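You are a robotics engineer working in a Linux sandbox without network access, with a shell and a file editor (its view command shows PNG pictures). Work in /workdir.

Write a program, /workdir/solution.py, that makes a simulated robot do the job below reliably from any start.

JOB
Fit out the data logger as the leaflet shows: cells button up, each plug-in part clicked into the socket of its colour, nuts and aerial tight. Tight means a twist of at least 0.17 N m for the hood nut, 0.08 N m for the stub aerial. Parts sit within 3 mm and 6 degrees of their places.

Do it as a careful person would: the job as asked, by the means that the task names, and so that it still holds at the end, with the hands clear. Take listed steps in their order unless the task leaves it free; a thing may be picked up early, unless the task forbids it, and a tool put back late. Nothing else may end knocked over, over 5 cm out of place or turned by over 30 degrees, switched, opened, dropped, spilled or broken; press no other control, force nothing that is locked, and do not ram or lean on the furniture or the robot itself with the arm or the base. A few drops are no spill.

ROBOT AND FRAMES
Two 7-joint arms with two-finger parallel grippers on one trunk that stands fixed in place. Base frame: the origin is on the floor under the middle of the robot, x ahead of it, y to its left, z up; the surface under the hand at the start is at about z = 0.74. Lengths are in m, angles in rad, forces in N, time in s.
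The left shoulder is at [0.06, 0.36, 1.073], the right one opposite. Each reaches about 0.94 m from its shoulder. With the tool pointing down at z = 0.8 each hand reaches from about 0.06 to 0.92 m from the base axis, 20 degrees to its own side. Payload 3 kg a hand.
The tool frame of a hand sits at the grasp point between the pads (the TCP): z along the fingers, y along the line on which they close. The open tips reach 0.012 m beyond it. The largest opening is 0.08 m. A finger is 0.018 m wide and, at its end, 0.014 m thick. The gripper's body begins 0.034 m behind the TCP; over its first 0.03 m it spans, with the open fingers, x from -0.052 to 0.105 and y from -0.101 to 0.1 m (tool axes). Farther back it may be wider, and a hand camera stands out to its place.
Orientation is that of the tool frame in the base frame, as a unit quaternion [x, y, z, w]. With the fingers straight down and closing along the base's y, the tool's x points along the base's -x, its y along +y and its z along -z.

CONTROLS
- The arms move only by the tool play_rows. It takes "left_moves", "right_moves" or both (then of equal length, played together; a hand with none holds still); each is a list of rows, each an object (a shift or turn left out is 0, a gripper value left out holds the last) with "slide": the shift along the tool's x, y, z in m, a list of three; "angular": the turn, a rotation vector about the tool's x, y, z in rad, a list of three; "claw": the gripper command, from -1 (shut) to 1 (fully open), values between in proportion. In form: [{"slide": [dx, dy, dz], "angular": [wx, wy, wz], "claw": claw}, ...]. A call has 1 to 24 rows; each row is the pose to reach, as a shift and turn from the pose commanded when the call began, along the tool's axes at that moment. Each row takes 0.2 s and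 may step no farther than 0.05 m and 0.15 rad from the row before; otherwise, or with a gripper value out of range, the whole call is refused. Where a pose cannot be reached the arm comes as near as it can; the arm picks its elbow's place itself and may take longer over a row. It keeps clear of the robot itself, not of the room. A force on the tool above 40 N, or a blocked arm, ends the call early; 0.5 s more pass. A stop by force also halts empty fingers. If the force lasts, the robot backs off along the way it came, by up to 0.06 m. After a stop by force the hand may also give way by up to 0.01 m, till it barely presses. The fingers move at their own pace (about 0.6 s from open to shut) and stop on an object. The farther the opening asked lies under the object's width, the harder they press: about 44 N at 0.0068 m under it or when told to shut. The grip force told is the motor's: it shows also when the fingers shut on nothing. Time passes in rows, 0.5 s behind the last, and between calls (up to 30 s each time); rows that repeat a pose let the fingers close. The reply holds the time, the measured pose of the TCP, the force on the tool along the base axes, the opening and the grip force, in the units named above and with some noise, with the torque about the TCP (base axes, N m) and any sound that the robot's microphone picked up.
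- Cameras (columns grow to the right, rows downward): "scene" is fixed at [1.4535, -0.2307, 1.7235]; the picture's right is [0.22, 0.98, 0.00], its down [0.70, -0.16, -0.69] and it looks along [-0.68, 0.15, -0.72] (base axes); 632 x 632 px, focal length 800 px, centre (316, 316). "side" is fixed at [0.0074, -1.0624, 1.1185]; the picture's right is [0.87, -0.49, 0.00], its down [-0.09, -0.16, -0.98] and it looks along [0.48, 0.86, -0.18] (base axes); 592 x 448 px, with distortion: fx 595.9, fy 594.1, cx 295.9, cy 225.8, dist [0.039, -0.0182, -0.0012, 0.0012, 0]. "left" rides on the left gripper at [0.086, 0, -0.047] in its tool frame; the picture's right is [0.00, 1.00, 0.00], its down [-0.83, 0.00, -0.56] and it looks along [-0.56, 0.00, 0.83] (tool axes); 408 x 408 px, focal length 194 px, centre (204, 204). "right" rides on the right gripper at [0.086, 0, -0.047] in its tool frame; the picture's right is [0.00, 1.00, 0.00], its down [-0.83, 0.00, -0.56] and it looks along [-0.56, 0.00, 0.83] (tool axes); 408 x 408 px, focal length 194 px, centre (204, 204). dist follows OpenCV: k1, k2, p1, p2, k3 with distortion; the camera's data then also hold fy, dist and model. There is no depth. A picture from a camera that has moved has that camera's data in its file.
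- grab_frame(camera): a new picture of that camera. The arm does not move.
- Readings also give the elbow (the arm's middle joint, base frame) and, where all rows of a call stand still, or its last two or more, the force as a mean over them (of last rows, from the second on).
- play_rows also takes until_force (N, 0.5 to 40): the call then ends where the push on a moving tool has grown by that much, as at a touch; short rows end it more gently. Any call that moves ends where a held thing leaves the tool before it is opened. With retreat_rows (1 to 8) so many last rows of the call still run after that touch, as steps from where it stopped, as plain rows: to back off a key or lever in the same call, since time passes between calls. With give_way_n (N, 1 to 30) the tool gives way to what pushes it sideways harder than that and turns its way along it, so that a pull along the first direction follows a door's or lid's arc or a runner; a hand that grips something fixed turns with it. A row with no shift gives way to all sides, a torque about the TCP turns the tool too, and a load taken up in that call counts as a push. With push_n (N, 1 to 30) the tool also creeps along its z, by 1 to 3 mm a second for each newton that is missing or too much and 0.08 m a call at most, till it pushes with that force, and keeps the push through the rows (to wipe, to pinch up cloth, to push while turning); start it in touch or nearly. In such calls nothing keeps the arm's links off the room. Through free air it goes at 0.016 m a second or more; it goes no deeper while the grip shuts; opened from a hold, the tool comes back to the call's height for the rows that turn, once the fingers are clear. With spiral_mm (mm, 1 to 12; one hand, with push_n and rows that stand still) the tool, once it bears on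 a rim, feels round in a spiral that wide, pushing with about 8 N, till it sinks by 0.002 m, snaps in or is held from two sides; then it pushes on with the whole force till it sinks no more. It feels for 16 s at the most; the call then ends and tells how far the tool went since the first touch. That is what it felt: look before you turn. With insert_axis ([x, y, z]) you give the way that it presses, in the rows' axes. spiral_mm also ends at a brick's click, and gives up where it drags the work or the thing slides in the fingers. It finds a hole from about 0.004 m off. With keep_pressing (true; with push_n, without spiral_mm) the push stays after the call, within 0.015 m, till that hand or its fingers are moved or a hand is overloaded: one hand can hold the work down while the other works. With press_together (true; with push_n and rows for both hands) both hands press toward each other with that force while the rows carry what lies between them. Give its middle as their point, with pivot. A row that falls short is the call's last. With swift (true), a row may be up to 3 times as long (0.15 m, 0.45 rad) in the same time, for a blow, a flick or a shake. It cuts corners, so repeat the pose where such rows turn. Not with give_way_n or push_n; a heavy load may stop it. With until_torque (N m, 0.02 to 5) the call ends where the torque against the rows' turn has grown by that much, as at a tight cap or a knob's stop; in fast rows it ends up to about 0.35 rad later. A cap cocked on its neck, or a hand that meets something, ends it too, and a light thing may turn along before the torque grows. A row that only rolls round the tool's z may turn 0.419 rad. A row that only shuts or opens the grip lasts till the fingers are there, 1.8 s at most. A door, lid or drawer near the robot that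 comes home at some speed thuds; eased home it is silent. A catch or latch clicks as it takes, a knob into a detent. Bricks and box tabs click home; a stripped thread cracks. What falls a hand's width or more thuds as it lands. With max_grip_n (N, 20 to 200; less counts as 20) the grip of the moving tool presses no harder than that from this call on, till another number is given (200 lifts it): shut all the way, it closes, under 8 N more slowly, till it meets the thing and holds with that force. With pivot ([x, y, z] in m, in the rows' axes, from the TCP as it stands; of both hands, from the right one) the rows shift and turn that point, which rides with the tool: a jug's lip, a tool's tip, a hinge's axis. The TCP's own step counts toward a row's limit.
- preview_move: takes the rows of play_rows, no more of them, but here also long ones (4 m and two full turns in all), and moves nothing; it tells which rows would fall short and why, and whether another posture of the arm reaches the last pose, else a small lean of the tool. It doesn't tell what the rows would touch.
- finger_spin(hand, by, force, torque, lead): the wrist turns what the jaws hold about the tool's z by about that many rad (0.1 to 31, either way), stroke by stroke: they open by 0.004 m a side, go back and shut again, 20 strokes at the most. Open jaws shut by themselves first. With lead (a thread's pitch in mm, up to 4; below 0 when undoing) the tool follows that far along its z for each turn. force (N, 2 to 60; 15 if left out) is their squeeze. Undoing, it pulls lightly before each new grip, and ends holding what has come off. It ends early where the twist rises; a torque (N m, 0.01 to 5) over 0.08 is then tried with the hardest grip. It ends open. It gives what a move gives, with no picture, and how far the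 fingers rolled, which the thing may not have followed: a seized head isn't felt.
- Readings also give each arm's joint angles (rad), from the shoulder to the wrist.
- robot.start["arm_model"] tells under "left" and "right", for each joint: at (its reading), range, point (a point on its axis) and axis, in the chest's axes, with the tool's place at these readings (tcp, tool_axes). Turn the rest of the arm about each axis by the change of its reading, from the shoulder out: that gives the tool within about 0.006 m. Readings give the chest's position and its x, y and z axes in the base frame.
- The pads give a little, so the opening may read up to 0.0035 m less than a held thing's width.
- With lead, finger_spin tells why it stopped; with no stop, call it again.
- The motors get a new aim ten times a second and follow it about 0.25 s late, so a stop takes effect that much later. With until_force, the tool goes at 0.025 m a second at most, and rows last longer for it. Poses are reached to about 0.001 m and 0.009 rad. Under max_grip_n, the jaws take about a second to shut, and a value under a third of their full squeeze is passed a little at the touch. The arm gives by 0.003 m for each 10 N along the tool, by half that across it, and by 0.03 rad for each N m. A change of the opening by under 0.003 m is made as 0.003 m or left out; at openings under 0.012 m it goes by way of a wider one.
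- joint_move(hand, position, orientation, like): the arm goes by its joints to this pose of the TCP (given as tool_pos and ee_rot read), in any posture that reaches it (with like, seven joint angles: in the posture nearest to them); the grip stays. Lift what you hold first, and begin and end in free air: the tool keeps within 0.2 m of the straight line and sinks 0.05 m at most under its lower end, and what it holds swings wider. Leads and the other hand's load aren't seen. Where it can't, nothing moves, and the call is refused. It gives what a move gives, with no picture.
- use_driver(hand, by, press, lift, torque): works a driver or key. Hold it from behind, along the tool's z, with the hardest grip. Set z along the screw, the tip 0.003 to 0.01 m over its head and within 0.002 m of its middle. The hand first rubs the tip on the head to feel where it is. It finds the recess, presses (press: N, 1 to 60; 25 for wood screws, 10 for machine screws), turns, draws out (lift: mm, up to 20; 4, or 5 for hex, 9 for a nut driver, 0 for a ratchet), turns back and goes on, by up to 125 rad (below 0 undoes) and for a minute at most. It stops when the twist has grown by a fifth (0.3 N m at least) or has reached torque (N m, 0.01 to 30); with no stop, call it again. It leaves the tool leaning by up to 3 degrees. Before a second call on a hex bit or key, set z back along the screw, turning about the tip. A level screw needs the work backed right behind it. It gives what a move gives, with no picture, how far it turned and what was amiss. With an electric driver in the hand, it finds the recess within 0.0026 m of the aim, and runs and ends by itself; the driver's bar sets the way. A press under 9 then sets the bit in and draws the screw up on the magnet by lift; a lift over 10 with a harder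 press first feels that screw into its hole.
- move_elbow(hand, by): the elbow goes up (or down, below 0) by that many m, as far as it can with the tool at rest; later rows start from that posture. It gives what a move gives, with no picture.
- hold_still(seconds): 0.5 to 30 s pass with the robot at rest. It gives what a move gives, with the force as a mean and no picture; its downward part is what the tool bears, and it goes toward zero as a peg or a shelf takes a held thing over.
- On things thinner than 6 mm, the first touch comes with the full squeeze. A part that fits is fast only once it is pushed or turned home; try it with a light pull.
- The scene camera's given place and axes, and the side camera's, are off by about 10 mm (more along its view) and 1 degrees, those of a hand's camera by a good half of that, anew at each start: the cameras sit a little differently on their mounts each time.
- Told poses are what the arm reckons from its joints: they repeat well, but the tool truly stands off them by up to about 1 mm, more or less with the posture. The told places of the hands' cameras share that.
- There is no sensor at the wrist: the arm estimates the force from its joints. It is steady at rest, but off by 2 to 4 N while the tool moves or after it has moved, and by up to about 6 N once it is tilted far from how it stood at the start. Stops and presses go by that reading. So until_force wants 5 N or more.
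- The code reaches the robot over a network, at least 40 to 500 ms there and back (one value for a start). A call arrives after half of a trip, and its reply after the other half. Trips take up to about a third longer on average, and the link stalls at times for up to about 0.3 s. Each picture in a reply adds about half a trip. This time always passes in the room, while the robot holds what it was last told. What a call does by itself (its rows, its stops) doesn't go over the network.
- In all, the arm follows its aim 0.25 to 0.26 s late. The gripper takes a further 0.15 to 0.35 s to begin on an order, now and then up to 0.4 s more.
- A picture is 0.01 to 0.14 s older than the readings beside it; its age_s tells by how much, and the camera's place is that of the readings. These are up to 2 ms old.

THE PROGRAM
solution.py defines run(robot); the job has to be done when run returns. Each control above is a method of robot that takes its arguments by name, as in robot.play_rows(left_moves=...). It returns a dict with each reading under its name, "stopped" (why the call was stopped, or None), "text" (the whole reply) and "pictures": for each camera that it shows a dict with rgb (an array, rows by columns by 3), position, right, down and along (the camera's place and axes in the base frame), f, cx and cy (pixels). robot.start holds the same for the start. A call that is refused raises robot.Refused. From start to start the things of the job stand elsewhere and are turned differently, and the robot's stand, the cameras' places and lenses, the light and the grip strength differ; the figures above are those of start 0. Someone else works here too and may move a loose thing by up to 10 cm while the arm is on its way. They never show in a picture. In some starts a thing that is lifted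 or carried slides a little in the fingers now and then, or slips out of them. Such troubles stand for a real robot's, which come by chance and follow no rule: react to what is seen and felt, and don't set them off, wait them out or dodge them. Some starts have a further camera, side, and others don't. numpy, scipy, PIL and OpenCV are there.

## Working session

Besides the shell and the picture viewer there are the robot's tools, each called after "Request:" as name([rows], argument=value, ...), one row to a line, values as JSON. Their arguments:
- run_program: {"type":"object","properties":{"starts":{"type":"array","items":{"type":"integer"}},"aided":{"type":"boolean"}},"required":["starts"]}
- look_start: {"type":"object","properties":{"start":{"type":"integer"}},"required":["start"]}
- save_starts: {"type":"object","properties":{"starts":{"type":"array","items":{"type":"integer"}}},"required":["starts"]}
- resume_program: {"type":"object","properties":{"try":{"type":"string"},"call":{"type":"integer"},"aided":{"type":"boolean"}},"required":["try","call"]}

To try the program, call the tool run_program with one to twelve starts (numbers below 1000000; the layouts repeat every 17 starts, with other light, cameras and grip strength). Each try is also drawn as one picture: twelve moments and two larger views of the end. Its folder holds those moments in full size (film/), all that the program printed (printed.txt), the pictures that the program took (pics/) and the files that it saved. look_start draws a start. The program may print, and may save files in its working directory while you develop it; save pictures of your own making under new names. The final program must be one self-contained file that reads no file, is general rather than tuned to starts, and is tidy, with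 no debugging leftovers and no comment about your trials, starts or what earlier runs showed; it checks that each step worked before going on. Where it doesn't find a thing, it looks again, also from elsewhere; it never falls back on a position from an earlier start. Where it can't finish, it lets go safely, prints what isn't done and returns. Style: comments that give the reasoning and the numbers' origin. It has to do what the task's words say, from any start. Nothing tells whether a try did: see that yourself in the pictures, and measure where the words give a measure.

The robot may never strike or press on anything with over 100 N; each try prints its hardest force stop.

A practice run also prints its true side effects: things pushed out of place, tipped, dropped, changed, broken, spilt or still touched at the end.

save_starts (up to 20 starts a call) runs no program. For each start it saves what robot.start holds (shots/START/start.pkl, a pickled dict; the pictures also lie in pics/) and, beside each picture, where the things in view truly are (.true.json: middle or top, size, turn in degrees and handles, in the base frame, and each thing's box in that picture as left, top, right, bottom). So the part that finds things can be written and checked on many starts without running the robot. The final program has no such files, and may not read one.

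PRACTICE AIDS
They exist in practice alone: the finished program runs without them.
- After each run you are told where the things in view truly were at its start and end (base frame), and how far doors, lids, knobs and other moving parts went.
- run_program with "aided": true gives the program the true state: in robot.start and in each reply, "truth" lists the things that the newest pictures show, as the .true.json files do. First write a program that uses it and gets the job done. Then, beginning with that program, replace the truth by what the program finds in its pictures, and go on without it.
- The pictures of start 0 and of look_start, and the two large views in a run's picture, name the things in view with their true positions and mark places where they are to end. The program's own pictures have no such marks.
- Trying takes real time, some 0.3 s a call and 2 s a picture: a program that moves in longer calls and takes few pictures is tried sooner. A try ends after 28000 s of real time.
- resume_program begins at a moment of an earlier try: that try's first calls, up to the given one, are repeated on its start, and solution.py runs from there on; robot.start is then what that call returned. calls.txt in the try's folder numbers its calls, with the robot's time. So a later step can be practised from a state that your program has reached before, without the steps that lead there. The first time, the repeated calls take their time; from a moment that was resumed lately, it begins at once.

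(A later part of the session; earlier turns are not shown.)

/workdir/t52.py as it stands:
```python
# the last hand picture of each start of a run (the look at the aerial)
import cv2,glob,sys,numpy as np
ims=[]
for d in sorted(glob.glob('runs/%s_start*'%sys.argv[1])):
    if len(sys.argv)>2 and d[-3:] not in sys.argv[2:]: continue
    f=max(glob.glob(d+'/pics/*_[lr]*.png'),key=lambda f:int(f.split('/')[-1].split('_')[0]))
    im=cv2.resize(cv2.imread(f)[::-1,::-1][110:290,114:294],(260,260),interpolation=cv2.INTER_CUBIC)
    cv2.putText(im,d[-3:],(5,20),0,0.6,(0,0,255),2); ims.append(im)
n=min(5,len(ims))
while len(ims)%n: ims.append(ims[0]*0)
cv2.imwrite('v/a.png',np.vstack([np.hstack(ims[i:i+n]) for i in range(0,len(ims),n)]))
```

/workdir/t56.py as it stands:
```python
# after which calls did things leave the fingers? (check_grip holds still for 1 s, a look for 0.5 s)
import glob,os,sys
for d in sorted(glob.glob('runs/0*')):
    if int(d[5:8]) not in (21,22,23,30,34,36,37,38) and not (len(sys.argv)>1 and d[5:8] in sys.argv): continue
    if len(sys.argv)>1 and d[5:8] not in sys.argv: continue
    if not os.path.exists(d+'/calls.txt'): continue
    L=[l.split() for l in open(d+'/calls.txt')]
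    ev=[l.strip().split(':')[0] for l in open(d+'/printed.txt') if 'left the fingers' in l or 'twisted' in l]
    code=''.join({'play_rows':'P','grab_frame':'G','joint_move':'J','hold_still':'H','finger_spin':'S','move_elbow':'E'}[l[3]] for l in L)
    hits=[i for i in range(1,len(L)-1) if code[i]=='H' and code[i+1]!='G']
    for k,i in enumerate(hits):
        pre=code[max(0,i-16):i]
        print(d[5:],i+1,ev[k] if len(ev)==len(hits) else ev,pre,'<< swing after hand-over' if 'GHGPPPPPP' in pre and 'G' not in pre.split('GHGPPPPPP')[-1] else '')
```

Request:
run_program(starts=[195,196,197,198,199,200,201,202,203])

```text
start 195: the program ran to its end; ended at 2030 s after 1064 calls; force stops 0; side effects: none; picture: runs/044_start195/film.png
truly, at the start (base frame, m): lithium cell middle [0.793, -0.181, 0.775], turned -109.0 degrees; lithium cell middle [0.765, -0.23, 0.775], turned -90.0 degrees; lithium cell middle [0.82, -0.262, 0.765], turned -32.0 degrees; lithium cell middle [0.808, -0.406, 0.753], turned -173.0 degrees; desiccant canister middle [0.633, -0.325, 0.768], turned 120.0 degrees; circuit board middle [0.757, -0.01, 0.768], turned -90.0 degrees; logger hood middle [0.645, 0.255, 0.797], turned 0.0 degrees; terminal plug middle [0.442, -0.308, 0.746], turned 21.0 degrees; terminal plug middle [0.388, -0.201, 0.746], turned 150.0 degrees; terminal plug middle [0.59, -0.22, 0.763], turned -90.0 degrees; terminal plug middle [0.5, -0.293, 0.756], turned 19.0 degrees; blade fuse middle [0.547, -0.177, 0.756], turned 47.0 degrees; memory module middle [0.615, -0.421, 0.746], turned -10.0 degrees; radio module middle [0.648, -0.207, 0.756], turned 7.0 degrees; hood nut middle [0.644, -0.244, 0.76], turned 45.0 degrees; hood nut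 middle [0.705, -0.24, 0.76], turned -90.0 degrees
truly, at the end (base frame, m): lithium cell middle [0.645, 0.03, 0.784], turned -74.0 degrees; lithium cell middle [0.645, 0.07, 0.784], turned -28.0 degrees; lithium cell middle [0.646, -0.01, 0.784], turned -46.0 degrees; lithium cell middle [0.646, -0.049, 0.784], turned -75.0 degrees; desiccant canister middle [0.645, -0.09, 0.776], turned 148.0 degrees; circuit board middle [0.577, -0.009, 0.776], turned -90.0 degrees; logger hood middle [0.61, -0.01, 0.805], turned -90.0 degrees; terminal plug middle [0.571, 0.063, 0.786], turned 90.0 degrees; terminal plug middle [0.571, 0.04, 0.786], turned 90.0 degrees; terminal plug middle [0.571, 0.017, 0.786], turned -90.0 degrees; terminal plug middle [0.571, -0.006, 0.786], turned 90.0 degrees; blade fuse middle [0.571, -0.028, 0.784], turned 90.0 degrees; memory module middle [0.571, -0.051, 0.789], turned 90.0 degrees; radio module middle [0.571, -0.079, 0.792], turned -90.0 degrees; hood nut middle [0.609, -0.121, 0.834], turned 5.0 degrees; hood nut middle [0.61, 0.101, 0.834], turned -96.0 degrees
yellow plug: the yellow plug has left the fingers
radio module: the radio module seems to have moved
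radio module: the radio module has left the fingers
aerial: the aerial has left the fingers

start 196: the program ran to its end; ended at 1616 s after 824 calls; force stops 0; side effects: none; picture: runs/044_start196/film.png
truly, at the start (base frame, m): lithium cell middle [0.765, -0.125, 0.775], turned -90.0 degrees; lithium cell middle [0.765, -0.18, 0.775], turned -90.0 degrees; lithium cell middle [0.82, -0.237, 0.765], turned -91.0 degrees; lithium cell middle [0.777, -0.316, 0.775], turned 152.0 degrees; desiccant canister middle [0.727, -0.344, 0.75], turned 176.0 degrees; circuit board middle [0.757, 0.04, 0.768], turned -90.0 degrees; logger hood middle [0.639, 0.365, 0.797], turned -179.0 degrees; terminal plug middle [0.604, -0.385, 0.746], turned -100.0 degrees; terminal plug middle [0.567, -0.135, 0.756], turned 26.0 degrees; terminal plug middle [0.5, -0.147, 0.756], turned -132.0 degrees; terminal plug middle [0.408, -0.218, 0.746], turned 19.0 degrees; blade fuse middle [0.489, -0.218, 0.756], turned 89.0 degrees; memory module middle [0.511, -0.341, 0.749], turned 156.0 degrees; radio module middle [0.669, -0.148, 0.756], turned 67.0 degrees; hood nut middle [0.667, -0.211, 0.76], turned -96.0 degrees; hood nut middle [0.737, -0.229, 0.76], turned -71.0 degrees
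truly, at the end (base frame, m): lithium cell middle [0.646, 0.079, 0.784], turned -73.0 degrees; lithium cell middle [0.646, 0.119, 0.784], turned -31.0 degrees; lithium cell middle [0.645, -0.001, 0.784], turned -67.0 degrees; lithium cell middle [0.646, 0.039, 0.784], turned -173.0 degrees; desiccant canister middle [0.646, -0.04, 0.776], turned -120.0 degrees; circuit board middle [0.577, 0.04, 0.776], turned -90.0 degrees; logger hood middle [0.611, 0.04, 0.805], turned 90.0 degrees; terminal plug middle [0.572, 0.112, 0.786], turned 90.0 degrees; terminal plug middle [0.572, 0.09, 0.786], turned 90.0 degrees; terminal plug middle [0.572, 0.067, 0.786], turned 90.0 degrees; terminal plug middle [0.571, 0.043, 0.786], turned 90.0 degrees; blade fuse middle [0.571, 0.021, 0.785], turned 90.0 degrees; memory module middle [0.571, -0.002, 0.79], turned -90.0 degrees; radio module middle [0.571, -0.03, 0.791], turned 90.0 degrees; hood nut middle [0.609, -0.071, 0.834], turned -72.0 degrees; hood nut middle [0.61, 0.151, 0.834], turned -53.0 degrees

start 197: the program ran to its end; ended at 1803 s after 899 calls; force stops 0; side effects: none; picture: runs/044_start197/film.png
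truly, at the start (base frame, m): lithium cell middle [0.801, -0.049, 0.775], turned -1.0 degrees; lithium cell middle [0.736, -0.069, 0.775], turned -79.0 degrees; lithium cell middle [0.874, -0.165, 0.765], turned -134.0 degrees; lithium cell middle [0.844, -0.312, 0.753], turned -8.0 degrees; desiccant canister middle [0.773, -0.245, 0.768], turned 86.0 degrees; circuit board middle [0.807, 0.09, 0.768], turned -90.0 degrees; logger hood middle [0.685, 0.322, 0.797], turned 175.0 degrees; terminal plug middle [0.518, -0.279, 0.746], turned 45.0 degrees; terminal plug middle [0.54, -0.165, 0.756], turned -91.0 degrees; terminal plug middle [0.64, -0.12, 0.763], turned -90.0 degrees; terminal plug middle [0.615, -0.117, 0.756], turned -81.0 degrees; blade fuse middle [0.558, -0.088, 0.756], turned 0.0 degrees; memory module middle [0.611, -0.282, 0.746], turned -72.0 degrees; radio module middle [0.68, -0.119, 0.756], turned -36.0 degrees; hood nut middle [0.714, -0.265, 0.76], turned 167.0 degrees; hood nut middle [0.732, -0.181, 0.76], turned 30.0 degrees
truly, at the end (base frame, m): lithium cell middle [0.695, 0.13, 0.784], turned 38.0 degrees; lithium cell middle [0.696, 0.17, 0.784], turned -58.0 degrees; lithium cell middle [0.695, 0.089, 0.784], turned -68.0 degrees; lithium cell middle [0.695, 0.051, 0.784], turned -135.0 degrees; desiccant canister middle [0.695, 0.01, 0.776], turned 108.0 degrees; circuit board middle [0.627, 0.089, 0.776], turned -90.0 degrees; logger hood middle [0.66, 0.091, 0.805], turned 90.0 degrees; terminal plug middle [0.621, 0.162, 0.786], turned 90.0 degrees; terminal plug middle [0.621, 0.138, 0.786], turned 90.0 degrees; terminal plug middle [0.621, 0.115, 0.786], turned 90.0 degrees; terminal plug middle [0.621, 0.092, 0.786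], turned 90.0 degrees; blade fuse middle [0.621, 0.07, 0.784], turned 90.0 degrees; memory module middle [0.621, 0.047, 0.789], turned 90.0 degrees; radio module middle [0.621, 0.019, 0.791], turned 90.0 degrees; hood nut middle [0.659, -0.021, 0.834], turned 180.0 degrees; hood nut middle [0.659, 0.201, 0.834], turned -17.0 degrees

start 198: the program ran to its end; ended at 1945 s after 963 calls; force stops 0; side effects: none; picture: runs/044_start198/film.png
truly, at the start (base frame, m): lithium cell middle [0.761, -0.039, 0.775], turned 65.0 degrees; lithium cell middle [0.765, -0.13, 0.775], turned -90.0 degrees; lithium cell middle [0.846, -0.175, 0.765], turned -135.0 degrees; lithium cell middle [0.802, -0.284, 0.765], turned 70.0 degrees; desiccant canister middle [0.719, -0.144, 0.768], turned -74.0 degrees; circuit board middle [0.757, 0.09, 0.768], turned -90.0 degrees; logger hood middle [0.674, 0.389, 0.797], turned -3.0 degrees; terminal plug middle [0.401, -0.222, 0.746], turned 64.0 degrees; terminal plug middle [0.561, -0.137, 0.756], turned -173.0 degrees; terminal plug middle [0.544, -0.096, 0.756], turned -103.0 degrees; terminal plug middle [0.507, -0.11, 0.756], turned -173.0 degrees; blade fuse middle [0.51, -0.076, 0.756], turned 70.0 degrees; memory module middle [0.567, -0.266, 0.756], turned -64.0 degrees; radio module middle [0.628, -0.277, 0.753], turned -115.0 degrees; hood nut middle [0.705, -0.085, 0.76], turned -90.0 degrees; hood nut middle [0.667, -0.098, 0.76], turned 80.0 degrees
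truly, at the end (base frame, m): lithium cell middle [0.645, 0.17, 0.784], turned 77.0 degrees; lithium cell middle [0.646, 0.09, 0.784], turned -78.0 degrees; lithium cell middle [0.645, 0.05, 0.784], turned -73.0 degrees; lithium cell middle [0.646, 0.13, 0.784], turned 106.0 degrees; desiccant canister middle [0.645, 0.01, 0.776], turned -61.0 degrees; circuit board middle [0.578, 0.091, 0.776], turned -90.0 degrees; logger hood middle [0.61, 0.09, 0.805], turned -90.0 degrees; terminal plug middle [0.572, 0.163, 0.786], turned 90.0 degrees; terminal plug middle [0.572, 0.14, 0.786], turned 90.0 degrees; terminal plug middle [0.572, 0.117, 0.786], turned 89.0 degrees; terminal plug middle [0.572, 0.094, 0.786], turned 90.0 degrees; blade fuse middle [0.572, 0.072, 0.784], turned 90.0 degrees; memory module middle [0.571, 0.049, 0.789], turned 90.0 degrees; radio module middle [0.571, 0.021, 0.792], turned 90.0 degrees; hood nut middle [0.61, 0.201, 0.834], turned 59.0 degrees; hood nut middle [0.609, -0.021, 0.834], turned -16.0 degrees

start 199: the program ran to its end; ended at 1878 s after 897 calls; force stops 0; side effects: none; picture: runs/044_start199/film.png
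truly, at the start (base frame, m): lithium cell middle [0.79, -0.117, 0.775], turned 175.0 degrees; lithium cell middle [0.865, -0.18, 0.775], turned -90.0 degrees; lithium cell middle [0.846, -0.238, 0.775], turned 2.0 degrees; lithium cell middle [0.88, -0.307, 0.775], turned -87.0 degrees; desiccant canister middle [0.758, -0.165, 0.768], turned -74.0 degrees; circuit board middle [0.857, 0.04, 0.768], turned -90.0 degrees; logger hood middle [0.745, 0.305, 0.797], turned 0.0 degrees; terminal plug middle [0.618, -0.28, 0.756], turned 93.0 degrees; terminal plug middle [0.664, -0.134, 0.756], turned 49.0 degrees; terminal plug middle [0.663, -0.176, 0.756], turned 58.0 degrees; terminal plug middle [0.497, -0.179, 0.746], turned 72.0 degrees; blade fuse middle [0.467, -0.14, 0.746], turned -174.0 degrees; memory module middle [0.656, -0.386, 0.746], turned -106.0 degrees; radio module middle [0.741, -0.25, 0.756], turned -15.0 degrees; hood nut middle [0.804, -0.252, 0.76], turned 50.0 degrees; hood nut middle [0.793, -0.298, 0.76], turned -121.0 degrees
truly, at the end (base frame, m): lithium cell middle [0.745, 0.079, 0.784], turned -141.0 degrees; lithium cell middle [0.745, 0.0, 0.784], turned -30.0 degrees; lithium cell middle [0.744, 0.119, 0.784], turned 48.0 degrees; lithium cell middle [0.745, 0.04, 0.784], turned -8.0 degrees; desiccant canister middle [0.745, -0.041, 0.776], turned -75.0 degrees; circuit board middle [0.678, 0.041, 0.776], turned -90.0 degrees; logger hood middle [0.71, 0.039, 0.805], turned -90.0 degrees; terminal plug middle [0.672, 0.113, 0.786], turned 90.0 degrees; terminal plug middle [0.672, 0.09, 0.786], turned 90.0 degrees; terminal plug middle [0.672, 0.067, 0.786], turned 90.0 degrees; terminal plug middle [0.672, 0.044, 0.786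], turned 90.0 degrees; blade fuse middle [0.672, 0.022, 0.785], turned 90.0 degrees; memory module middle [0.672, -0.002, 0.789], turned 90.0 degrees; radio module middle [0.672, -0.03, 0.791], turned 90.0 degrees; hood nut middle [0.709, 0.151, 0.834], turned -25.0 degrees; hood nut middle [0.709, -0.071, 0.834], turned -118.0 degrees

start 200: the program ran to its end; ended at 2099 s after 1107 calls; force stops 0; side effects: none; picture: runs/044_start200/film.png
truly, at the start (base frame, m): lithium cell middle [0.78, -0.183, 0.775], turned 153.0 degrees; lithium cell middle [0.677, -0.173, 0.775], turned 171.0 degrees; lithium cell middle [0.88, -0.269, 0.765], turned 124.0 degrees; lithium cell middle [0.822, -0.387, 0.765], turned 72.0 degrees; desiccant canister middle [0.762, -0.365, 0.768], turned -176.0 degrees; circuit board middle [0.807, -0.01, 0.768], turned -90.0 degrees; logger hood middle [0.695, 0.255, 0.797], turned 0.0 degrees; terminal plug middle [0.601, -0.436, 0.746], turned 18.0 degrees; terminal plug middle [0.57, -0.196, 0.756], turned 160.0 degrees; terminal plug middle [0.635, -0.178, 0.756], turned -168.0 degrees; terminal plug middle [0.46, -0.179, 0.746], turned 86.0 degrees; blade fuse middle [0.516, -0.181, 0.746], turned 65.0 degrees; memory module middle [0.439, -0.361, 0.746], turned 64.0 degrees; radio module middle [0.7, -0.325, 0.756], turned 140.0 degrees; hood nut middle [0.689, -0.416, 0.75], turned 47.0 degrees; hood nut middle [0.756, -0.275, 0.76], turned -21.0 degrees
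truly, at the end (base frame, m): lithium cell middle [0.695, -0.049, 0.784], turned -167.0 degrees; lithium cell middle [0.696, 0.03, 0.784], turned 166.0 degrees; lithium cell middle [0.696, -0.01, 0.784], turned -165.0 degrees; lithium cell middle [0.695, 0.07, 0.784], turned 134.0 degrees; desiccant canister middle [0.696, -0.089, 0.776], turned -132.0 degrees; circuit board middle [0.627, -0.009, 0.776], turned -90.0 degrees; logger hood middle [0.66, -0.009, 0.805], turned -90.0 degrees; terminal plug middle [0.621, 0.063, 0.786], turned 90.0 degrees; terminal plug middle [0.621, 0.039, 0.786], turned -90.0 degrees; terminal plug middle [0.621, 0.017, 0.786], turned 90.0 degrees; terminal plug middle [0.621, -0.005, 0.786], turned 90.0 degrees; blade fuse middle [0.621, -0.028, 0.784], turned 89.0 degrees; memory module middle [0.621, -0.051, 0.79], turned 90.0 degrees; radio module middle [0.621, -0.079, 0.791], turned 89.0 degrees; hood nut middle [0.66, -0.121, 0.834], turned -11.0 degrees; hood nut middle [0.66, 0.101, 0.834], turned -9.0 degrees
cell 1: the cell has left the fingers
yellow plug: the yellow plug has left the fingers
red plug: the red plug has left the fingers
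red plug: the red plug seems to have moved
nut 1: the nut has left the fingers

start 201: the program ran to its end; ended at 2365 s after 1070 calls; force stops 0; side effects: none; picture: runs/044_start201/film.png
truly, at the start (base frame, m): lithium cell middle [0.878, -0.104, 0.775], turned -65.0 degrees; lithium cell middle [0.817, -0.091, 0.775], turned 5.0 degrees; lithium cell middle [0.852, -0.228, 0.775], turned -26.0 degrees; lithium cell middle [0.94, -0.335, 0.753], turned 81.0 degrees; desiccant canister middle [0.785, -0.289, 0.768], turned -150.0 degrees; circuit board middle [0.857, 0.04, 0.768], turned -90.0 degrees; logger hood middle [0.745, 0.305, 0.797], turned 0.0 degrees; terminal plug middle [0.695, -0.305, 0.756], turned 23.0 degrees; terminal plug middle [0.6, -0.216, 0.756], turned -90.0 degrees; terminal plug middle [0.663, -0.203, 0.756], turned 106.0 degrees; terminal plug middle [0.589, -0.174, 0.756], turned 100.0 degrees; blade fuse middle [0.538, -0.218, 0.746], turned -99.0 degrees; memory module middle [0.667, -0.276, 0.756], turned 171.0 degrees; radio module middle [0.739, -0.287, 0.756], turned -4.0 degrees; hood nut middle [0.827, -0.304, 0.76], turned -56.0 degrees; hood nut middle [0.741, -0.172, 0.76], turned -25.0 degrees
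truly, at the end (base frame, m): lithium cell middle [0.746, 0.039, 0.784], turned 2.0 degrees; lithium cell middle [0.745, 0.079, 0.784], turned 36.0 degrees; lithium cell middle [0.745, 0.119, 0.784], turned 16.0 degrees; lithium cell middle [0.746, 0.001, 0.784], turned 174.0 degrees; desiccant canister middle [0.745, -0.04, 0.776], turned -81.0 degrees; circuit board middle [0.677, 0.04, 0.776], turned -90.0 degrees; logger hood middle [0.71, 0.039, 0.805], turned -90.0 degrees; terminal plug middle [0.671, 0.113, 0.786], turned 90.0 degrees; terminal plug middle [0.671, 0.09, 0.786], turned 90.0 degrees; terminal plug middle [0.671, 0.067, 0.786], turned 90.0 degrees; terminal plug middle [0.671, 0.044, 0.786], turned 91.0 degrees; blade fuse middle [0.671, 0.021, 0.784], turned 90.0 degrees; memory module middle [0.671, -0.001, 0.79], turned 90.0 degrees; radio module middle [0.671, -0.03, 0.792], turned 90.0 degrees; hood nut middle [0.709, 0.151, 0.834], turned -119.0 degrees; hood nut middle [0.71, -0.071, 0.834], turned -70.0 degrees
memory module: the memory module has left the fingers

start 202: the program ran to its end; ended at 2015 s after 1029 calls; force stops 0; side effects: none; picture: runs/044_start202/film.png
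truly, at the start (base frame, m): lithium cell middle [0.803, -0.053, 0.775], turned -162.0 degrees; lithium cell middle [0.815, -0.13, 0.775], turned -90.0 degrees; lithium cell middle [0.897, -0.201, 0.753], turned 78.0 degrees; lithium cell middle [0.741, -0.289, 0.765], turned 90.0 degrees; desiccant canister middle [0.688, -0.196, 0.768], turned -118.0 degrees; circuit board middle [0.807, 0.09, 0.768], turned -90.0 degrees; logger hood middle [0.695, 0.355, 0.797], turned 0.0 degrees; terminal plug middle [0.506, -0.335, 0.746], turned -171.0 degrees; terminal plug middle [0.599, -0.181, 0.756], turned 5.0 degrees; terminal plug middle [0.569, -0.17, 0.756], turned 3.0 degrees; terminal plug middle [0.465, -0.082, 0.746], turned -16.0 degrees; blade fuse middle [0.393, -0.096, 0.746], turned -3.0 degrees; memory module middle [0.615, -0.216, 0.756], turned -86.0 degrees; radio module middle [0.681, -0.276, 0.754], turned -27.0 degrees; hood nut middle [0.755, -0.085, 0.76], turned -90.0 degrees; hood nut middle [0.742, -0.165, 0.76], turned 90.0 degrees
truly, at the end (base frame, m): lithium cell middle [0.695, 0.17, 0.784], turned -153.0 degrees; lithium cell middle [0.694, 0.129, 0.784], turned -46.0 degrees; lithium cell middle [0.695, 0.05, 0.784], turned -97.0 degrees; lithium cell middle [0.696, 0.09, 0.784], turned 126.0 degrees; desiccant canister middle [0.696, 0.009, 0.776], turned -107.0 degrees; circuit board middle [0.627, 0.089, 0.776], turned -90.0 degrees; logger hood middle [0.659, 0.09, 0.805], turned -90.0 degrees; terminal plug middle [0.62, 0.16, 0.786], turned 90.0 degrees; terminal plug middle [0.62, 0.138, 0.786], turned 90.0 degrees; terminal plug middle [0.62, 0.115, 0.786], turned 90.0 degrees; terminal plug middle [0.621, 0.092, 0.786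], turned 90.0 degrees; blade fuse middle [0.621, 0.07, 0.784], turned 90.0 degrees; memory module middle [0.621, 0.047, 0.789], turned 90.0 degrees; radio module middle [0.621, 0.019, 0.791], turned 90.0 degrees; hood nut middle [0.659, -0.021, 0.834], turned -36.0 degrees; hood nut middle [0.659, 0.201, 0.834], turned 44.0 degrees
radio module: the radio module has left the fingers

start 203: the program ran to its end; ended at 1873 s after 956 calls; force stops 0; side effects: none; picture: runs/044_start203/film.png
truly, at the start (base frame, m): lithium cell middle [0.718, 0.129, 0.775], turned -87.0 degrees; lithium cell middle [0.648, -0.18, 0.775], turned 121.0 degrees; lithium cell middle [0.832, -0.256, 0.765], turned 166.0 degrees; lithium cell middle [0.784, -0.387, 0.765], turned 86.0 degrees; desiccant canister middle [0.726, -0.254, 0.768], turned 135.0 degrees; circuit board middle [0.757, -0.01, 0.768], turned -90.0 degrees; logger hood middle [0.645, 0.255, 0.797], turned 0.0 degrees; terminal plug middle [0.608, -0.357, 0.756], turned -141.0 degrees; terminal plug middle [0.489, -0.187, 0.756], turned -36.0 degrees; terminal plug middle [0.519, -0.238, 0.756], turned 60.0 degrees; terminal plug middle [0.417, -0.179, 0.746], turned 81.0 degrees; blade fuse middle [0.487, -0.23, 0.756], turned 115.0 degrees; memory module middle [0.536, -0.344, 0.756], turned -22.0 degrees; radio module middle [0.675, -0.227, 0.756], turned -75.0 degrees; hood nut middle [0.705, -0.185, 0.76], turned -90.0 degrees; hood nut middle [0.647, -0.331, 0.76], turned 33.0 degrees
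truly, at the end (base frame, m): lithium cell middle [0.646, 0.07, 0.784], turned -90.0 degrees; lithium cell middle [0.646, -0.011, 0.784], turned 114.0 degrees; lithium cell middle [0.645, -0.05, 0.784], turned 137.0 degrees; lithium cell middle [0.645, 0.03, 0.784], turned 132.0 degrees; desiccant canister middle [0.645, -0.09, 0.776], turned 160.0 degrees; circuit board middle [0.577, -0.009, 0.776], turned -90.0 degrees; logger hood middle [0.609, -0.01, 0.805], turned -90.0 degrees; terminal plug middle [0.571, 0.063, 0.786], turned 90.0 degrees; terminal plug middle [0.571, 0.039, 0.786], turned 90.0 degrees; terminal plug middle [0.571, 0.016, 0.786], turned 90.0 degrees; terminal plug middle [0.571, -0.006, 0.786], turned 90.0 degrees; blade fuse middle [0.571, -0.028, 0.784], turned 90.0 degrees; memory module middle [0.571, -0.051, 0.79], turned 90.0 degrees; radio module middle [0.571, -0.079, 0.791], turned 90.0 degrees; hood nut middle [0.609, -0.121, 0.834], turned -150.0 degrees; hood nut middle [0.609, 0.101, 0.834], turned 39.0 degrees
circuit board: the circuit board has left the fingers
```

```bash
cd /workdir; grep -c move_elbow runs/044_*/calls.txt; python t56.py 044; python t52.py 044
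```

```text
runs/044_start195/calls.txt:0
runs/044_start196/calls.txt:0
runs/044_start197/calls.txt:1
runs/044_start198/calls.txt:0
runs/044_start199/calls.txt:0
runs/044_start200/calls.txt:0
runs/044_start201/calls.txt:0
runs/044_start202/calls.txt:0
runs/044_start203/calls.txt:0
044_start195 379 yellow plug HGJHGJHGPJHGPPPP 
044_start195 612 radio module GJHGJHGPJHGPPPPJ 
044_start195 997 aerial JHGJHGPJHGPPPPPJ 
044_start200 89 cell 1 JHGJHGPJHGPPPPPJ 
044_start200 459 yellow plug PHGJHGPJHGPPPPPJ 
044_start200 598 red plug GJHGJHGPJHGPPPPJ 
044_start200 922 nut 1 JHGJHGPJHGPPPPPJ 
044_start201 690 memory module JPHGHGPPPPPPPJPJ << swing after hand-over
044_start202 577 radio module HGJHGJHGPJHGPPPP 
044_start203 248 circuit board GJHGJHGJPJHGPPPP 
```

View /workdir/v/a.png

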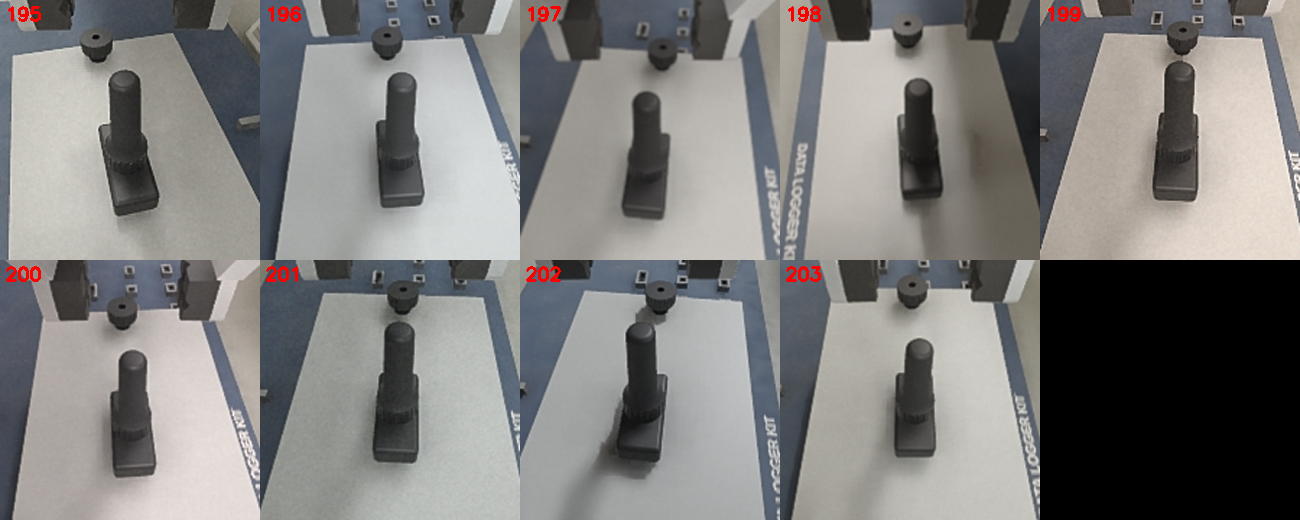

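Request:
run_program(starts=[187,188,189,190,191,192,193,194])

```text
start 187: the program ran to its end; ended at 1847 s after 966 calls; force stops 0; side effects: none; picture: runs/045_start187/film.png
truly, at the start (base frame, m): lithium cell middle [0.758, -0.058, 0.775], turned -147.0 degrees; lithium cell middle [0.636, -0.075, 0.775], turned 53.0 degrees; lithium cell middle [0.842, -0.219, 0.753], turned -106.0 degrees; lithium cell middle [0.82, -0.239, 0.765], turned 60.0 degrees; desiccant canister middle [0.718, -0.266, 0.768], turned 144.0 degrees; circuit board middle [0.757, 0.09, 0.768], turned -90.0 degrees; logger hood middle [0.645, 0.355, 0.797], turned 0.0 degrees; terminal plug middle [0.504, -0.233, 0.756], turned -149.0 degrees; terminal plug middle [0.563, -0.091, 0.756], turned 73.0 degrees; terminal plug middle [0.472, -0.103, 0.749], turned 100.0 degrees; terminal plug middle [0.518, -0.138, 0.756], turned 14.0 degrees; blade fuse middle [0.422, -0.152, 0.746], turned 101.0 degrees; memory module middle [0.589, -0.264, 0.756], turned -16.0 degrees; radio module middle [0.642, -0.253, 0.756], turned 122.0 degrees; hood nut middle [0.628, -0.123, 0.76], turned -1.0 degrees; hood nut middle [0.66, -0.165, 0.76], turned 41.0 degrees
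truly, at the end (base frame, m): lithium cell middle [0.645, 0.129, 0.784], turned -132.0 degrees; lithium cell middle [0.645, 0.17, 0.784], turned 72.0 degrees; lithium cell middle [0.645, 0.051, 0.784], turned 102.0 degrees; lithium cell middle [0.645, 0.089, 0.784], turned 89.0 degrees; desiccant canister middle [0.645, 0.009, 0.776], turned 152.0 degrees; circuit board middle [0.577, 0.09, 0.776], turned -90.0 degrees; logger hood middle [0.61, 0.09, 0.805], turned -90.0 degrees; terminal plug middle [0.571, 0.163, 0.786], turned 90.0 degrees; terminal plug middle [0.571, 0.139, 0.786], turned 90.0 degrees; terminal plug middle [0.571, 0.116, 0.786], turned 90.0 degrees; terminal plug middle [0.571, 0.093, 0.786], turned 90.0 degrees; blade fuse middle [0.571, 0.071, 0.784], turned 90.0 degrees; memory module middle [0.571, 0.048, 0.79], turned 90.0 degrees; radio module middle [0.571, 0.02, 0.791], turned 90.0 degrees; hood nut middle [0.609, 0.201, 0.834], turned -60.0 degrees; hood nut middle [0.609, -0.021, 0.834], turned 71.0 degrees
cell 4: the fingers closed on nothing
radio module: the fingers closed to 24 mm, not 20 mm

start 188: the program ran to its end; ended at 2005 s after 1093 calls; force stops 0; side effects: none; picture: runs/045_start188/film.png
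truly, at the start (base frame, m): lithium cell middle [0.702, 0.25, 0.775], turned -5.0 degrees; lithium cell middle [0.783, -0.042, 0.775], turned -134.0 degrees; lithium cell middle [0.848, -0.168, 0.765], turned -34.0 degrees; lithium cell middle [0.677, -0.286, 0.765], turned -130.0 degrees; desiccant canister middle [0.681, -0.144, 0.768], turned 91.0 degrees; circuit board middle [0.757, 0.09, 0.768], turned -90.0 degrees; logger hood middle [0.645, 0.355, 0.797], turned 0.0 degrees; terminal plug middle [0.594, -0.318, 0.746], turned 123.0 degrees; terminal plug middle [0.515, -0.083, 0.756], turned 109.0 degrees; terminal plug middle [0.551, -0.149, 0.756], turned 15.0 degrees; terminal plug middle [0.472, -0.099, 0.746], turned -26.0 degrees; blade fuse middle [0.465, -0.142, 0.746], turned 17.0 degrees; memory module middle [0.497, -0.288, 0.746], turned -57.0 degrees; radio module middle [0.671, -0.093, 0.756], turned -72.0 degrees; hood nut middle [0.734, -0.09, 0.76], turned -63.0 degrees; hood nut middle [0.643, -0.232, 0.76], turned 148.0 degrees
truly, at the end (base frame, m): lithium cell middle [0.646, 0.17, 0.784], turned 35.0 degrees; lithium cell middle [0.646, 0.13, 0.784], turned -93.0 degrees; lithium cell middle [0.645, 0.089, 0.784], turned -4.0 degrees; lithium cell middle [0.645, 0.049, 0.784], turned -18.0 degrees; desiccant canister middle [0.646, 0.009, 0.776], turned 102.0 degrees; circuit board middle [0.577, 0.09, 0.776], turned -90.0 degrees; logger hood middle [0.61, 0.09, 0.805], turned -90.0 degrees; terminal plug middle [0.571, 0.163, 0.786], turned 89.0 degrees; terminal plug middle [0.571, 0.139, 0.786], turned 89.0 degrees; terminal plug middle [0.571, 0.116, 0.786], turned 89.0 degrees; terminal plug middle [0.571, 0.093,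 0.786], turned -90.0 degrees; blade fuse middle [0.571, 0.071, 0.785], turned 90.0 degrees; memory module middle [0.571, 0.048, 0.79], turned 90.0 degrees; radio module middle [0.571, 0.02, 0.791], turned 90.0 degrees; hood nut middle [0.609, -0.022, 0.834], turned -27.0 degrees; hood nut middle [0.609, 0.2, 0.834], turned 128.0 degrees
cell 2: the cell has left the fingers
blue plug: the blue plug has left the fingers
blue plug: the blue plug seems to have moved
memory module: the memory module has left the fingers

start 189: the program ran to its end; ended at 1875 s after 919 calls; force stops 0; side effects: none; picture: runs/045_start189/film.png
truly, at the start (base frame, m): lithium cell middle [0.815, -0.075, 0.775], turned -90.0 degrees; lithium cell middle [0.815, -0.13, 0.775], turned -90.0 degrees; lithium cell middle [0.886, -0.162, 0.765], turned -160.0 degrees; lithium cell middle [0.875, -0.283, 0.765], turned 30.0 degrees; desiccant canister middle [0.734, -0.143, 0.768], turned 155.0 degrees; circuit board middle [0.807, 0.09, 0.768], turned -90.0 degrees; logger hood middle [0.7, 0.327, 0.797], turned 5.0 degrees; terminal plug middle [0.598, -0.336, 0.746], turned -6.0 degrees; terminal plug middle [0.549, -0.173, 0.756], turned 153.0 degrees; terminal plug middle [0.634, -0.086, 0.756], turned -113.0 degrees; terminal plug middle [0.587, -0.088, 0.756], turned -180.0 degrees; blade fuse middle [0.462, -0.196, 0.746], turned -179.0 degrees; memory module middle [0.519, -0.238, 0.746], turned -39.0 degrees; radio module middle [0.692, -0.118, 0.756], turned -13.0 degrees; hood nut middle [0.78, -0.252, 0.76], turned -18.0 degrees; hood nut middle [0.697, -0.215, 0.76], turned -158.0 degrees
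truly, at the end (base frame, m): lithium cell middle [0.695, 0.129, 0.784], turned -50.0 degrees; lithium cell middle [0.696, 0.169, 0.784], turned -60.0 degrees; lithium cell middle [0.695, 0.05, 0.784], turned -121.0 degrees; lithium cell middle [0.695, 0.089, 0.784], turned 101.0 degrees; desiccant canister middle [0.695, 0.009, 0.776], turned 173.0 degrees; circuit board middle [0.627, 0.09, 0.776], turned -90.0 degrees; logger hood middle [0.66, 0.089, 0.805], turned -90.0 degrees; terminal plug middle [0.621, 0.162, 0.786], turned 90.0 degrees; terminal plug middle [0.621, 0.139, 0.786], turned 90.0 degrees; terminal plug middle [0.621, 0.117, 0.786], turned 90.0 degrees; terminal plug middle [0.621, 0.094, 0.786], turned 90.0 degrees; blade fuse middle [0.621, 0.071, 0.785], turned 90.0 degrees; memory module middle [0.621, 0.048, 0.789], turned 90.0 degrees; radio module middle [0.621, 0.02, 0.791], turned 90.0 degrees; hood nut middle [0.659, 0.201, 0.834], turned -106.0 degrees; hood nut middle [0.659, -0.021, 0.834], turned -164.0 degrees
red plug: the red plug seems to have moved

start 190: the program ran to its end; ended at 1453 s after 1108 calls; force stops 0; side effects: logger red on the floor; picture: runs/045_start190/film.png
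truly, at the start (base frame, m): lithium cell middle [0.786, -0.158, 0.775], turned -178.0 degrees; lithium cell middle [0.639, -0.179, 0.775], turned -116.0 degrees; lithium cell middle [0.859, -0.288, 0.765], turned -99.0 degrees; lithium cell middle [0.791, -0.362, 0.775], turned 86.0 degrees; desiccant canister middle [0.673, -0.35, 0.768], turned 107.0 degrees; circuit board middle [0.757, -0.01, 0.768], turned -90.0 degrees; logger hood middle [0.645, 0.255, 0.797], turned 0.0 degrees; terminal plug middle [0.499, -0.357, 0.756], turned -2.0 degrees; terminal plug middle [0.548, -0.181, 0.756], turned -134.0 degrees; terminal plug middle [0.414, -0.215, 0.746], turned -107.0 degrees; terminal plug middle [0.487, -0.208, 0.756], turned -144.0 degrees; blade fuse middle [0.412, -0.289, 0.746], turned -21.0 degrees; memory module middle [0.62, -0.365, 0.756], turned -125.0 degrees; radio module middle [0.717, -0.355, 0.756], turned 102.0 degrees; hood nut middle [0.667, -0.223, 0.76], turned 78.0 degrees; hood nut middle [0.65, -0.295, 0.76], turned -84.0 degrees
truly, at the end (base frame, m): lithium cell middle [0.646, 0.029, 0.784], turned -138.0 degrees; lithium cell middle [0.646, -0.05, 0.784], turned -75.0 degrees; lithium cell middle [0.645, -0.011, 0.784], turned -40.0 degrees; lithium cell middle [0.646, 0.069, 0.784], turned 148.0 degrees; desiccant canister middle [0.646, -0.09, 0.776], turned 136.0 degrees; circuit board middle [0.578, -0.009, 0.776], turned -90.0 degrees; logger hood middle [0.645, 0.255, 0.797], turned 0.0 degrees; terminal plug middle [0.376, 0.086, 0.008], turned 4.0 degrees; terminal plug middle [0.572, 0.04, 0.786], turned 90.0 degrees; terminal plug middle [0.572, 0.017, 0.786], turned 89.0 degrees; terminal plug middle [0.572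, -0.006, 0.786], turned 89.0 degrees; blade fuse middle [0.412, -0.289, 0.746], turned -21.0 degrees; memory module middle [0.62, -0.366, 0.756], turned -125.0 degrees; radio module middle [0.717, -0.355, 0.756], turned 102.0 degrees; hood nut middle [0.667, -0.223, 0.76], turned 78.0 degrees; hood nut middle [0.65, -0.295, 0.76], turned -84.0 degrees
cell 3: the cell seems to have moved
red plug: the red plug has left the fingers
red plug: no red plug is to be seen
red plug: no red plug is to be seen
red plug: no red plug is to be seen
red plug: no red plug is to be seen
Giving up, as too many attempts have failed. Not done: red plug, radio module, memory module, fuse, hood, nut 1, nut 2, aerial.

start 191: the program ran to its end; ended at 1924 s after 1044 calls; force stops 0; side effects: none; picture: runs/045_start191/film.png
truly, at the start (base frame, m): lithium cell middle [0.785, -0.135, 0.775], turned -104.0 degrees; lithium cell middle [0.632, -0.074, 0.775], turned 67.0 degrees; lithium cell middle [0.765, -0.185, 0.775], turned -90.0 degrees; lithium cell middle [0.802, -0.261, 0.775], turned -88.0 degrees; desiccant canister middle [0.679, -0.196, 0.768], turned -114.0 degrees; circuit board middle [0.757, 0.09, 0.768], turned -90.0 degrees; logger hood middle [0.705, 0.398, 0.796], turned -2.0 degrees; terminal plug middle [0.504, -0.221, 0.756], turned -12.0 degrees; terminal plug middle [0.558, -0.129, 0.756], turned 100.0 degrees; terminal plug middle [0.59, -0.12, 0.763], turned -90.0 degrees; terminal plug middle [0.468, -0.114, 0.746], turned -48.0 degrees; blade fuse middle [0.543, -0.089, 0.756], turned -179.0 degrees; memory module middle [0.568, -0.294, 0.746], turned 143.0 degrees; radio module middle [0.697, -0.152, 0.756], turned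 -63.0 degrees; hood nut middle [0.692, -0.102, 0.76], turned -137.0 degrees; hood nut middle [0.72, -0.227, 0.76], turned -179.0 degrees
truly, at the end (base frame, m): lithium cell middle [0.645, 0.13, 0.784], turned -91.0 degrees; lithium cell middle [0.645, 0.17, 0.784], turned 88.0 degrees; lithium cell middle [0.645, 0.05, 0.784], turned -65.0 degrees; lithium cell middle [0.645, 0.09, 0.784], turned -50.0 degrees; desiccant canister middle [0.645, 0.01, 0.776], turned -67.0 degrees; circuit board middle [0.577, 0.091, 0.776], turned -90.0 degrees; logger hood middle [0.609, 0.091, 0.805], turned -90.0 degrees; terminal plug middle [0.571, 0.163, 0.786], turned 90.0 degrees; terminal plug middle [0.571, 0.14, 0.786], turned 90.0 degrees; terminal plug middle [0.571, 0.117, 0.786], turned -91.0 degrees; terminal plug middle [0.571, 0.094, 0.786], turned 90.0 degrees; blade fuse middle [0.571, 0.072, 0.784], turned 89.0 degrees; memory module middle [0.571, 0.049, 0.79], turned 90.0 degrees; radio module middle [0.571, 0.021, 0.791], turned 90.0 degrees; hood nut middle [0.609, 0.201, 0.834], turned -99.0 degrees; hood nut middle [0.609, -0.021, 0.834], turned -166.0 degrees

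start 192: the program ran to its end; ended at 2025 s after 1107 calls; force stops 0; side effects: none; picture: runs/045_start192/film.png
truly, at the start (base frame, m): lithium cell middle [0.783, -0.039, 0.775], turned -149.0 degrees; lithium cell middle [0.765, -0.13, 0.775], turned -90.0 degrees; lithium cell middle [0.855, -0.188, 0.765], turned 63.0 degrees; lithium cell middle [0.747, -0.206, 0.775], turned 76.0 degrees; desiccant canister middle [0.705, -0.24, 0.768], turned -90.0 degrees; circuit board middle [0.757, 0.09, 0.768], turned -90.0 degrees; logger hood middle [0.661, 0.358, 0.797], turned -6.0 degrees; terminal plug middle [0.647, -0.285, 0.746], turned -78.0 degrees; terminal plug middle [0.507, -0.182, 0.756], turned -139.0 degrees; terminal plug middle [0.579, -0.181, 0.756], turned 85.0 degrees; terminal plug middle [0.466, -0.112, 0.746], turned -7.0 degrees; blade fuse middle [0.563, -0.101, 0.756], turned -45.0 degrees; memory module middle [0.389, -0.252, 0.746], turned 168.0 degrees; radio module middle [0.711, -0.101, 0.756], turned 106.0 degrees; hood nut middle [0.64, -0.206, 0.76], turned 148.0 degrees; hood nut middle [0.643, -0.118, 0.76], turned 0.0 degrees
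truly, at the end (base frame, m): lithium cell middle [0.645, 0.17, 0.784], turned -138.0 degrees; lithium cell middle [0.646, 0.13, 0.784], turned -64.0 degrees; lithium cell middle [0.646, 0.049, 0.784], turned 124.0 degrees; lithium cell middle [0.645, 0.089, 0.784], turned 106.0 degrees; desiccant canister middle [0.647, 0.01, 0.776], turned -79.0 degrees; circuit board middle [0.578, 0.09, 0.776], turned -90.0 degrees; logger hood middle [0.611, 0.09, 0.805], turned -90.0 degrees; terminal plug middle [0.572, 0.162, 0.786], turned 91.0 degrees; terminal plug middle [0.572, 0.139, 0.786], turned 90.0 degrees; terminal plug middle [0.572, 0.116, 0.786], turned 90.0 degrees; terminal plug middle [0.572, 0.093, 0.786], turned 90.0 degrees; blade fuse middle [0.572, 0.071, 0.784], turned 90.0 degrees; memory module middle [0.572, 0.048, 0.789], turned 90.0 degrees; radio module middle [0.572, 0.02, 0.792], turned 90.0 degrees; hood nut middle [0.61, 0.201, 0.834], turned 148.0 degrees; hood nut middle [0.61, -0.021, 0.834], turned -23.0 degrees
memory module: the memory module has left the fingers
memory module: the memory module has left the fingers
hood: the hood has left the fingers

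start 193: the program ran to its end; ended at 1864 s after 909 calls; force stops 0; side effects: none; picture: runs/045_start193/film.png
truly, at the start (base frame, m): lithium cell middle [0.838, -0.153, 0.775], turned -40.0 degrees; lithium cell middle [0.815, -0.23, 0.775], turned -90.0 degrees; lithium cell middle [0.889, -0.272, 0.765], turned -61.0 degrees; lithium cell middle [0.778, -0.384, 0.765], turned -12.0 degrees; desiccant canister middle [0.778, -0.229, 0.768], turned 5.0 degrees; circuit board middle [0.807, -0.01, 0.768], turned -90.0 degrees; logger hood middle [0.695, 0.255, 0.797], turned 0.0 degrees; terminal plug middle [0.651, -0.352, 0.756], turned -55.0 degrees; terminal plug middle [0.536, -0.23, 0.756], turned 46.0 degrees; terminal plug middle [0.634, -0.177, 0.756], turned -141.0 degrees; terminal plug middle [0.54, -0.196, 0.756], turned 158.0 degrees; blade fuse middle [0.518, -0.276, 0.751], turned -107.0 degrees; memory module middle [0.452, -0.403, 0.746], turned -125.0 degrees; radio module middle [0.732, -0.2, 0.756], turned 96.0 degrees; hood nut middle [0.688, -0.202, 0.76], turned -36.0 degrees; hood nut middle [0.7, -0.324, 0.76], turned 101.0 degrees
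truly, at the end (base frame, m): lithium cell middle [0.695, -0.012, 0.784], turned 15.0 degrees; lithium cell middle [0.695, 0.068, 0.784], turned -25.0 degrees; lithium cell middle [0.695, -0.052, 0.784], turned 9.0 degrees; lithium cell middle [0.696, 0.028, 0.784], turned 33.0 degrees; desiccant canister middle [0.695, -0.091, 0.776], turned 32.0 degrees; circuit board middle [0.628, -0.012, 0.776], turned -90.0 degrees; logger hood middle [0.66, -0.01, 0.805], turned -90.0 degrees; terminal plug middle [0.622, 0.06, 0.786], turned 90.0 degrees; terminal plug middle [0.622, 0.037, 0.786], turned 90.0 degrees; terminal plug middle [0.622, 0.014, 0.786], turned 90.0 degrees; terminal plug middle [0.622, -0.008, 0.786], turned 90.0 degrees; blade fuse middle [0.622, -0.031, 0.784], turned 90.0 degrees; memory module middle [0.622, -0.054, 0.79], turned 90.0 degrees; radio module middle [0.622, -0.082, 0.791], turned 90.0 degrees; hood nut middle [0.659, -0.122, 0.834], turned -90.0 degrees; hood nut middle [0.659, 0.1, 0.834], turned 119.0 degrees
circuit board: the circuit board has left the fingers

start 194: the program ran to its end; ended at 2364 s after 1153 calls; force stops 0; side effects: none; picture: runs/045_start194/film.png
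truly, at the start (base frame, m): lithium cell middle [0.775, -0.21, 0.775], turned 92.0 degrees; lithium cell middle [0.766, -0.261, 0.775], turned -76.0 degrees; lithium cell middle [0.755, -0.321, 0.775], turned -6.0 degrees; lithium cell middle [0.67, -0.458, 0.753], turned 3.0 degrees; desiccant canister middle [0.723, -0.453, 0.75], turned -178.0 degrees; circuit board middle [0.757, -0.06, 0.768], turned -90.0 degrees; logger hood middle [0.645, 0.205, 0.797], turned 0.0 degrees; terminal plug middle [0.554, -0.381, 0.756], turned -67.0 degrees; terminal plug middle [0.524, -0.239, 0.756], turned 12.0 degrees; terminal plug middle [0.552, -0.272, 0.756], turned 167.0 degrees; terminal plug middle [0.571, -0.309, 0.756], turned 158.0 degrees; blade fuse middle [0.589, -0.229, 0.756], turned -82.0 degrees; memory module middle [0.461, -0.426, 0.746], turned 136.0 degrees; radio module middle [0.653, -0.352, 0.756], turned -78.0 degrees; hood nut middle [0.707, -0.264, 0.76], turned -143.0 degrees; hood nut middle [0.663, -0.259, 0.76], turned 159.0 degrees
truly, at the end (base frame, m): lithium cell middle [0.646, -0.021, 0.784], turned 114.0 degrees; lithium cell middle [0.645, 0.021, 0.784], turned -15.0 degrees; lithium cell middle [0.646, -0.06, 0.784], turned 36.0 degrees; lithium cell middle [0.646, -0.101, 0.784], turned 16.0 degrees; desiccant canister middle [0.646, -0.14, 0.776], turned -179.0 degrees; circuit board middle [0.577, -0.06, 0.776], turned -90.0 degrees; logger hood middle [0.61, -0.06, 0.805], turned -90.0 degrees; terminal plug middle [0.571, 0.013, 0.786], turned 90.0 degrees; terminal plug middle [0.571, -0.011, 0.786], turned 90.0 degrees; terminal plug middle [0.571, -0.034, 0.786], turned 90.0 degrees; terminal plug middle [0.571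, -0.056, 0.786], turned 90.0 degrees; blade fuse middle [0.571, -0.079, 0.785], turned 90.0 degrees; memory module middle [0.571, -0.102, 0.79], turned 90.0 degrees; radio module middle [0.571, -0.13, 0.791], turned 91.0 degrees; hood nut middle [0.609, 0.051, 0.834], turned -65.0 degrees; hood nut middle [0.61, -0.171, 0.834], turned 119.0 degrees
white plug: the white plug has left the fingers
red plug: the right hand met something
memory module: the fingers closed to 18 mm, not 14 mm
hood: the hood has left the fingers
```

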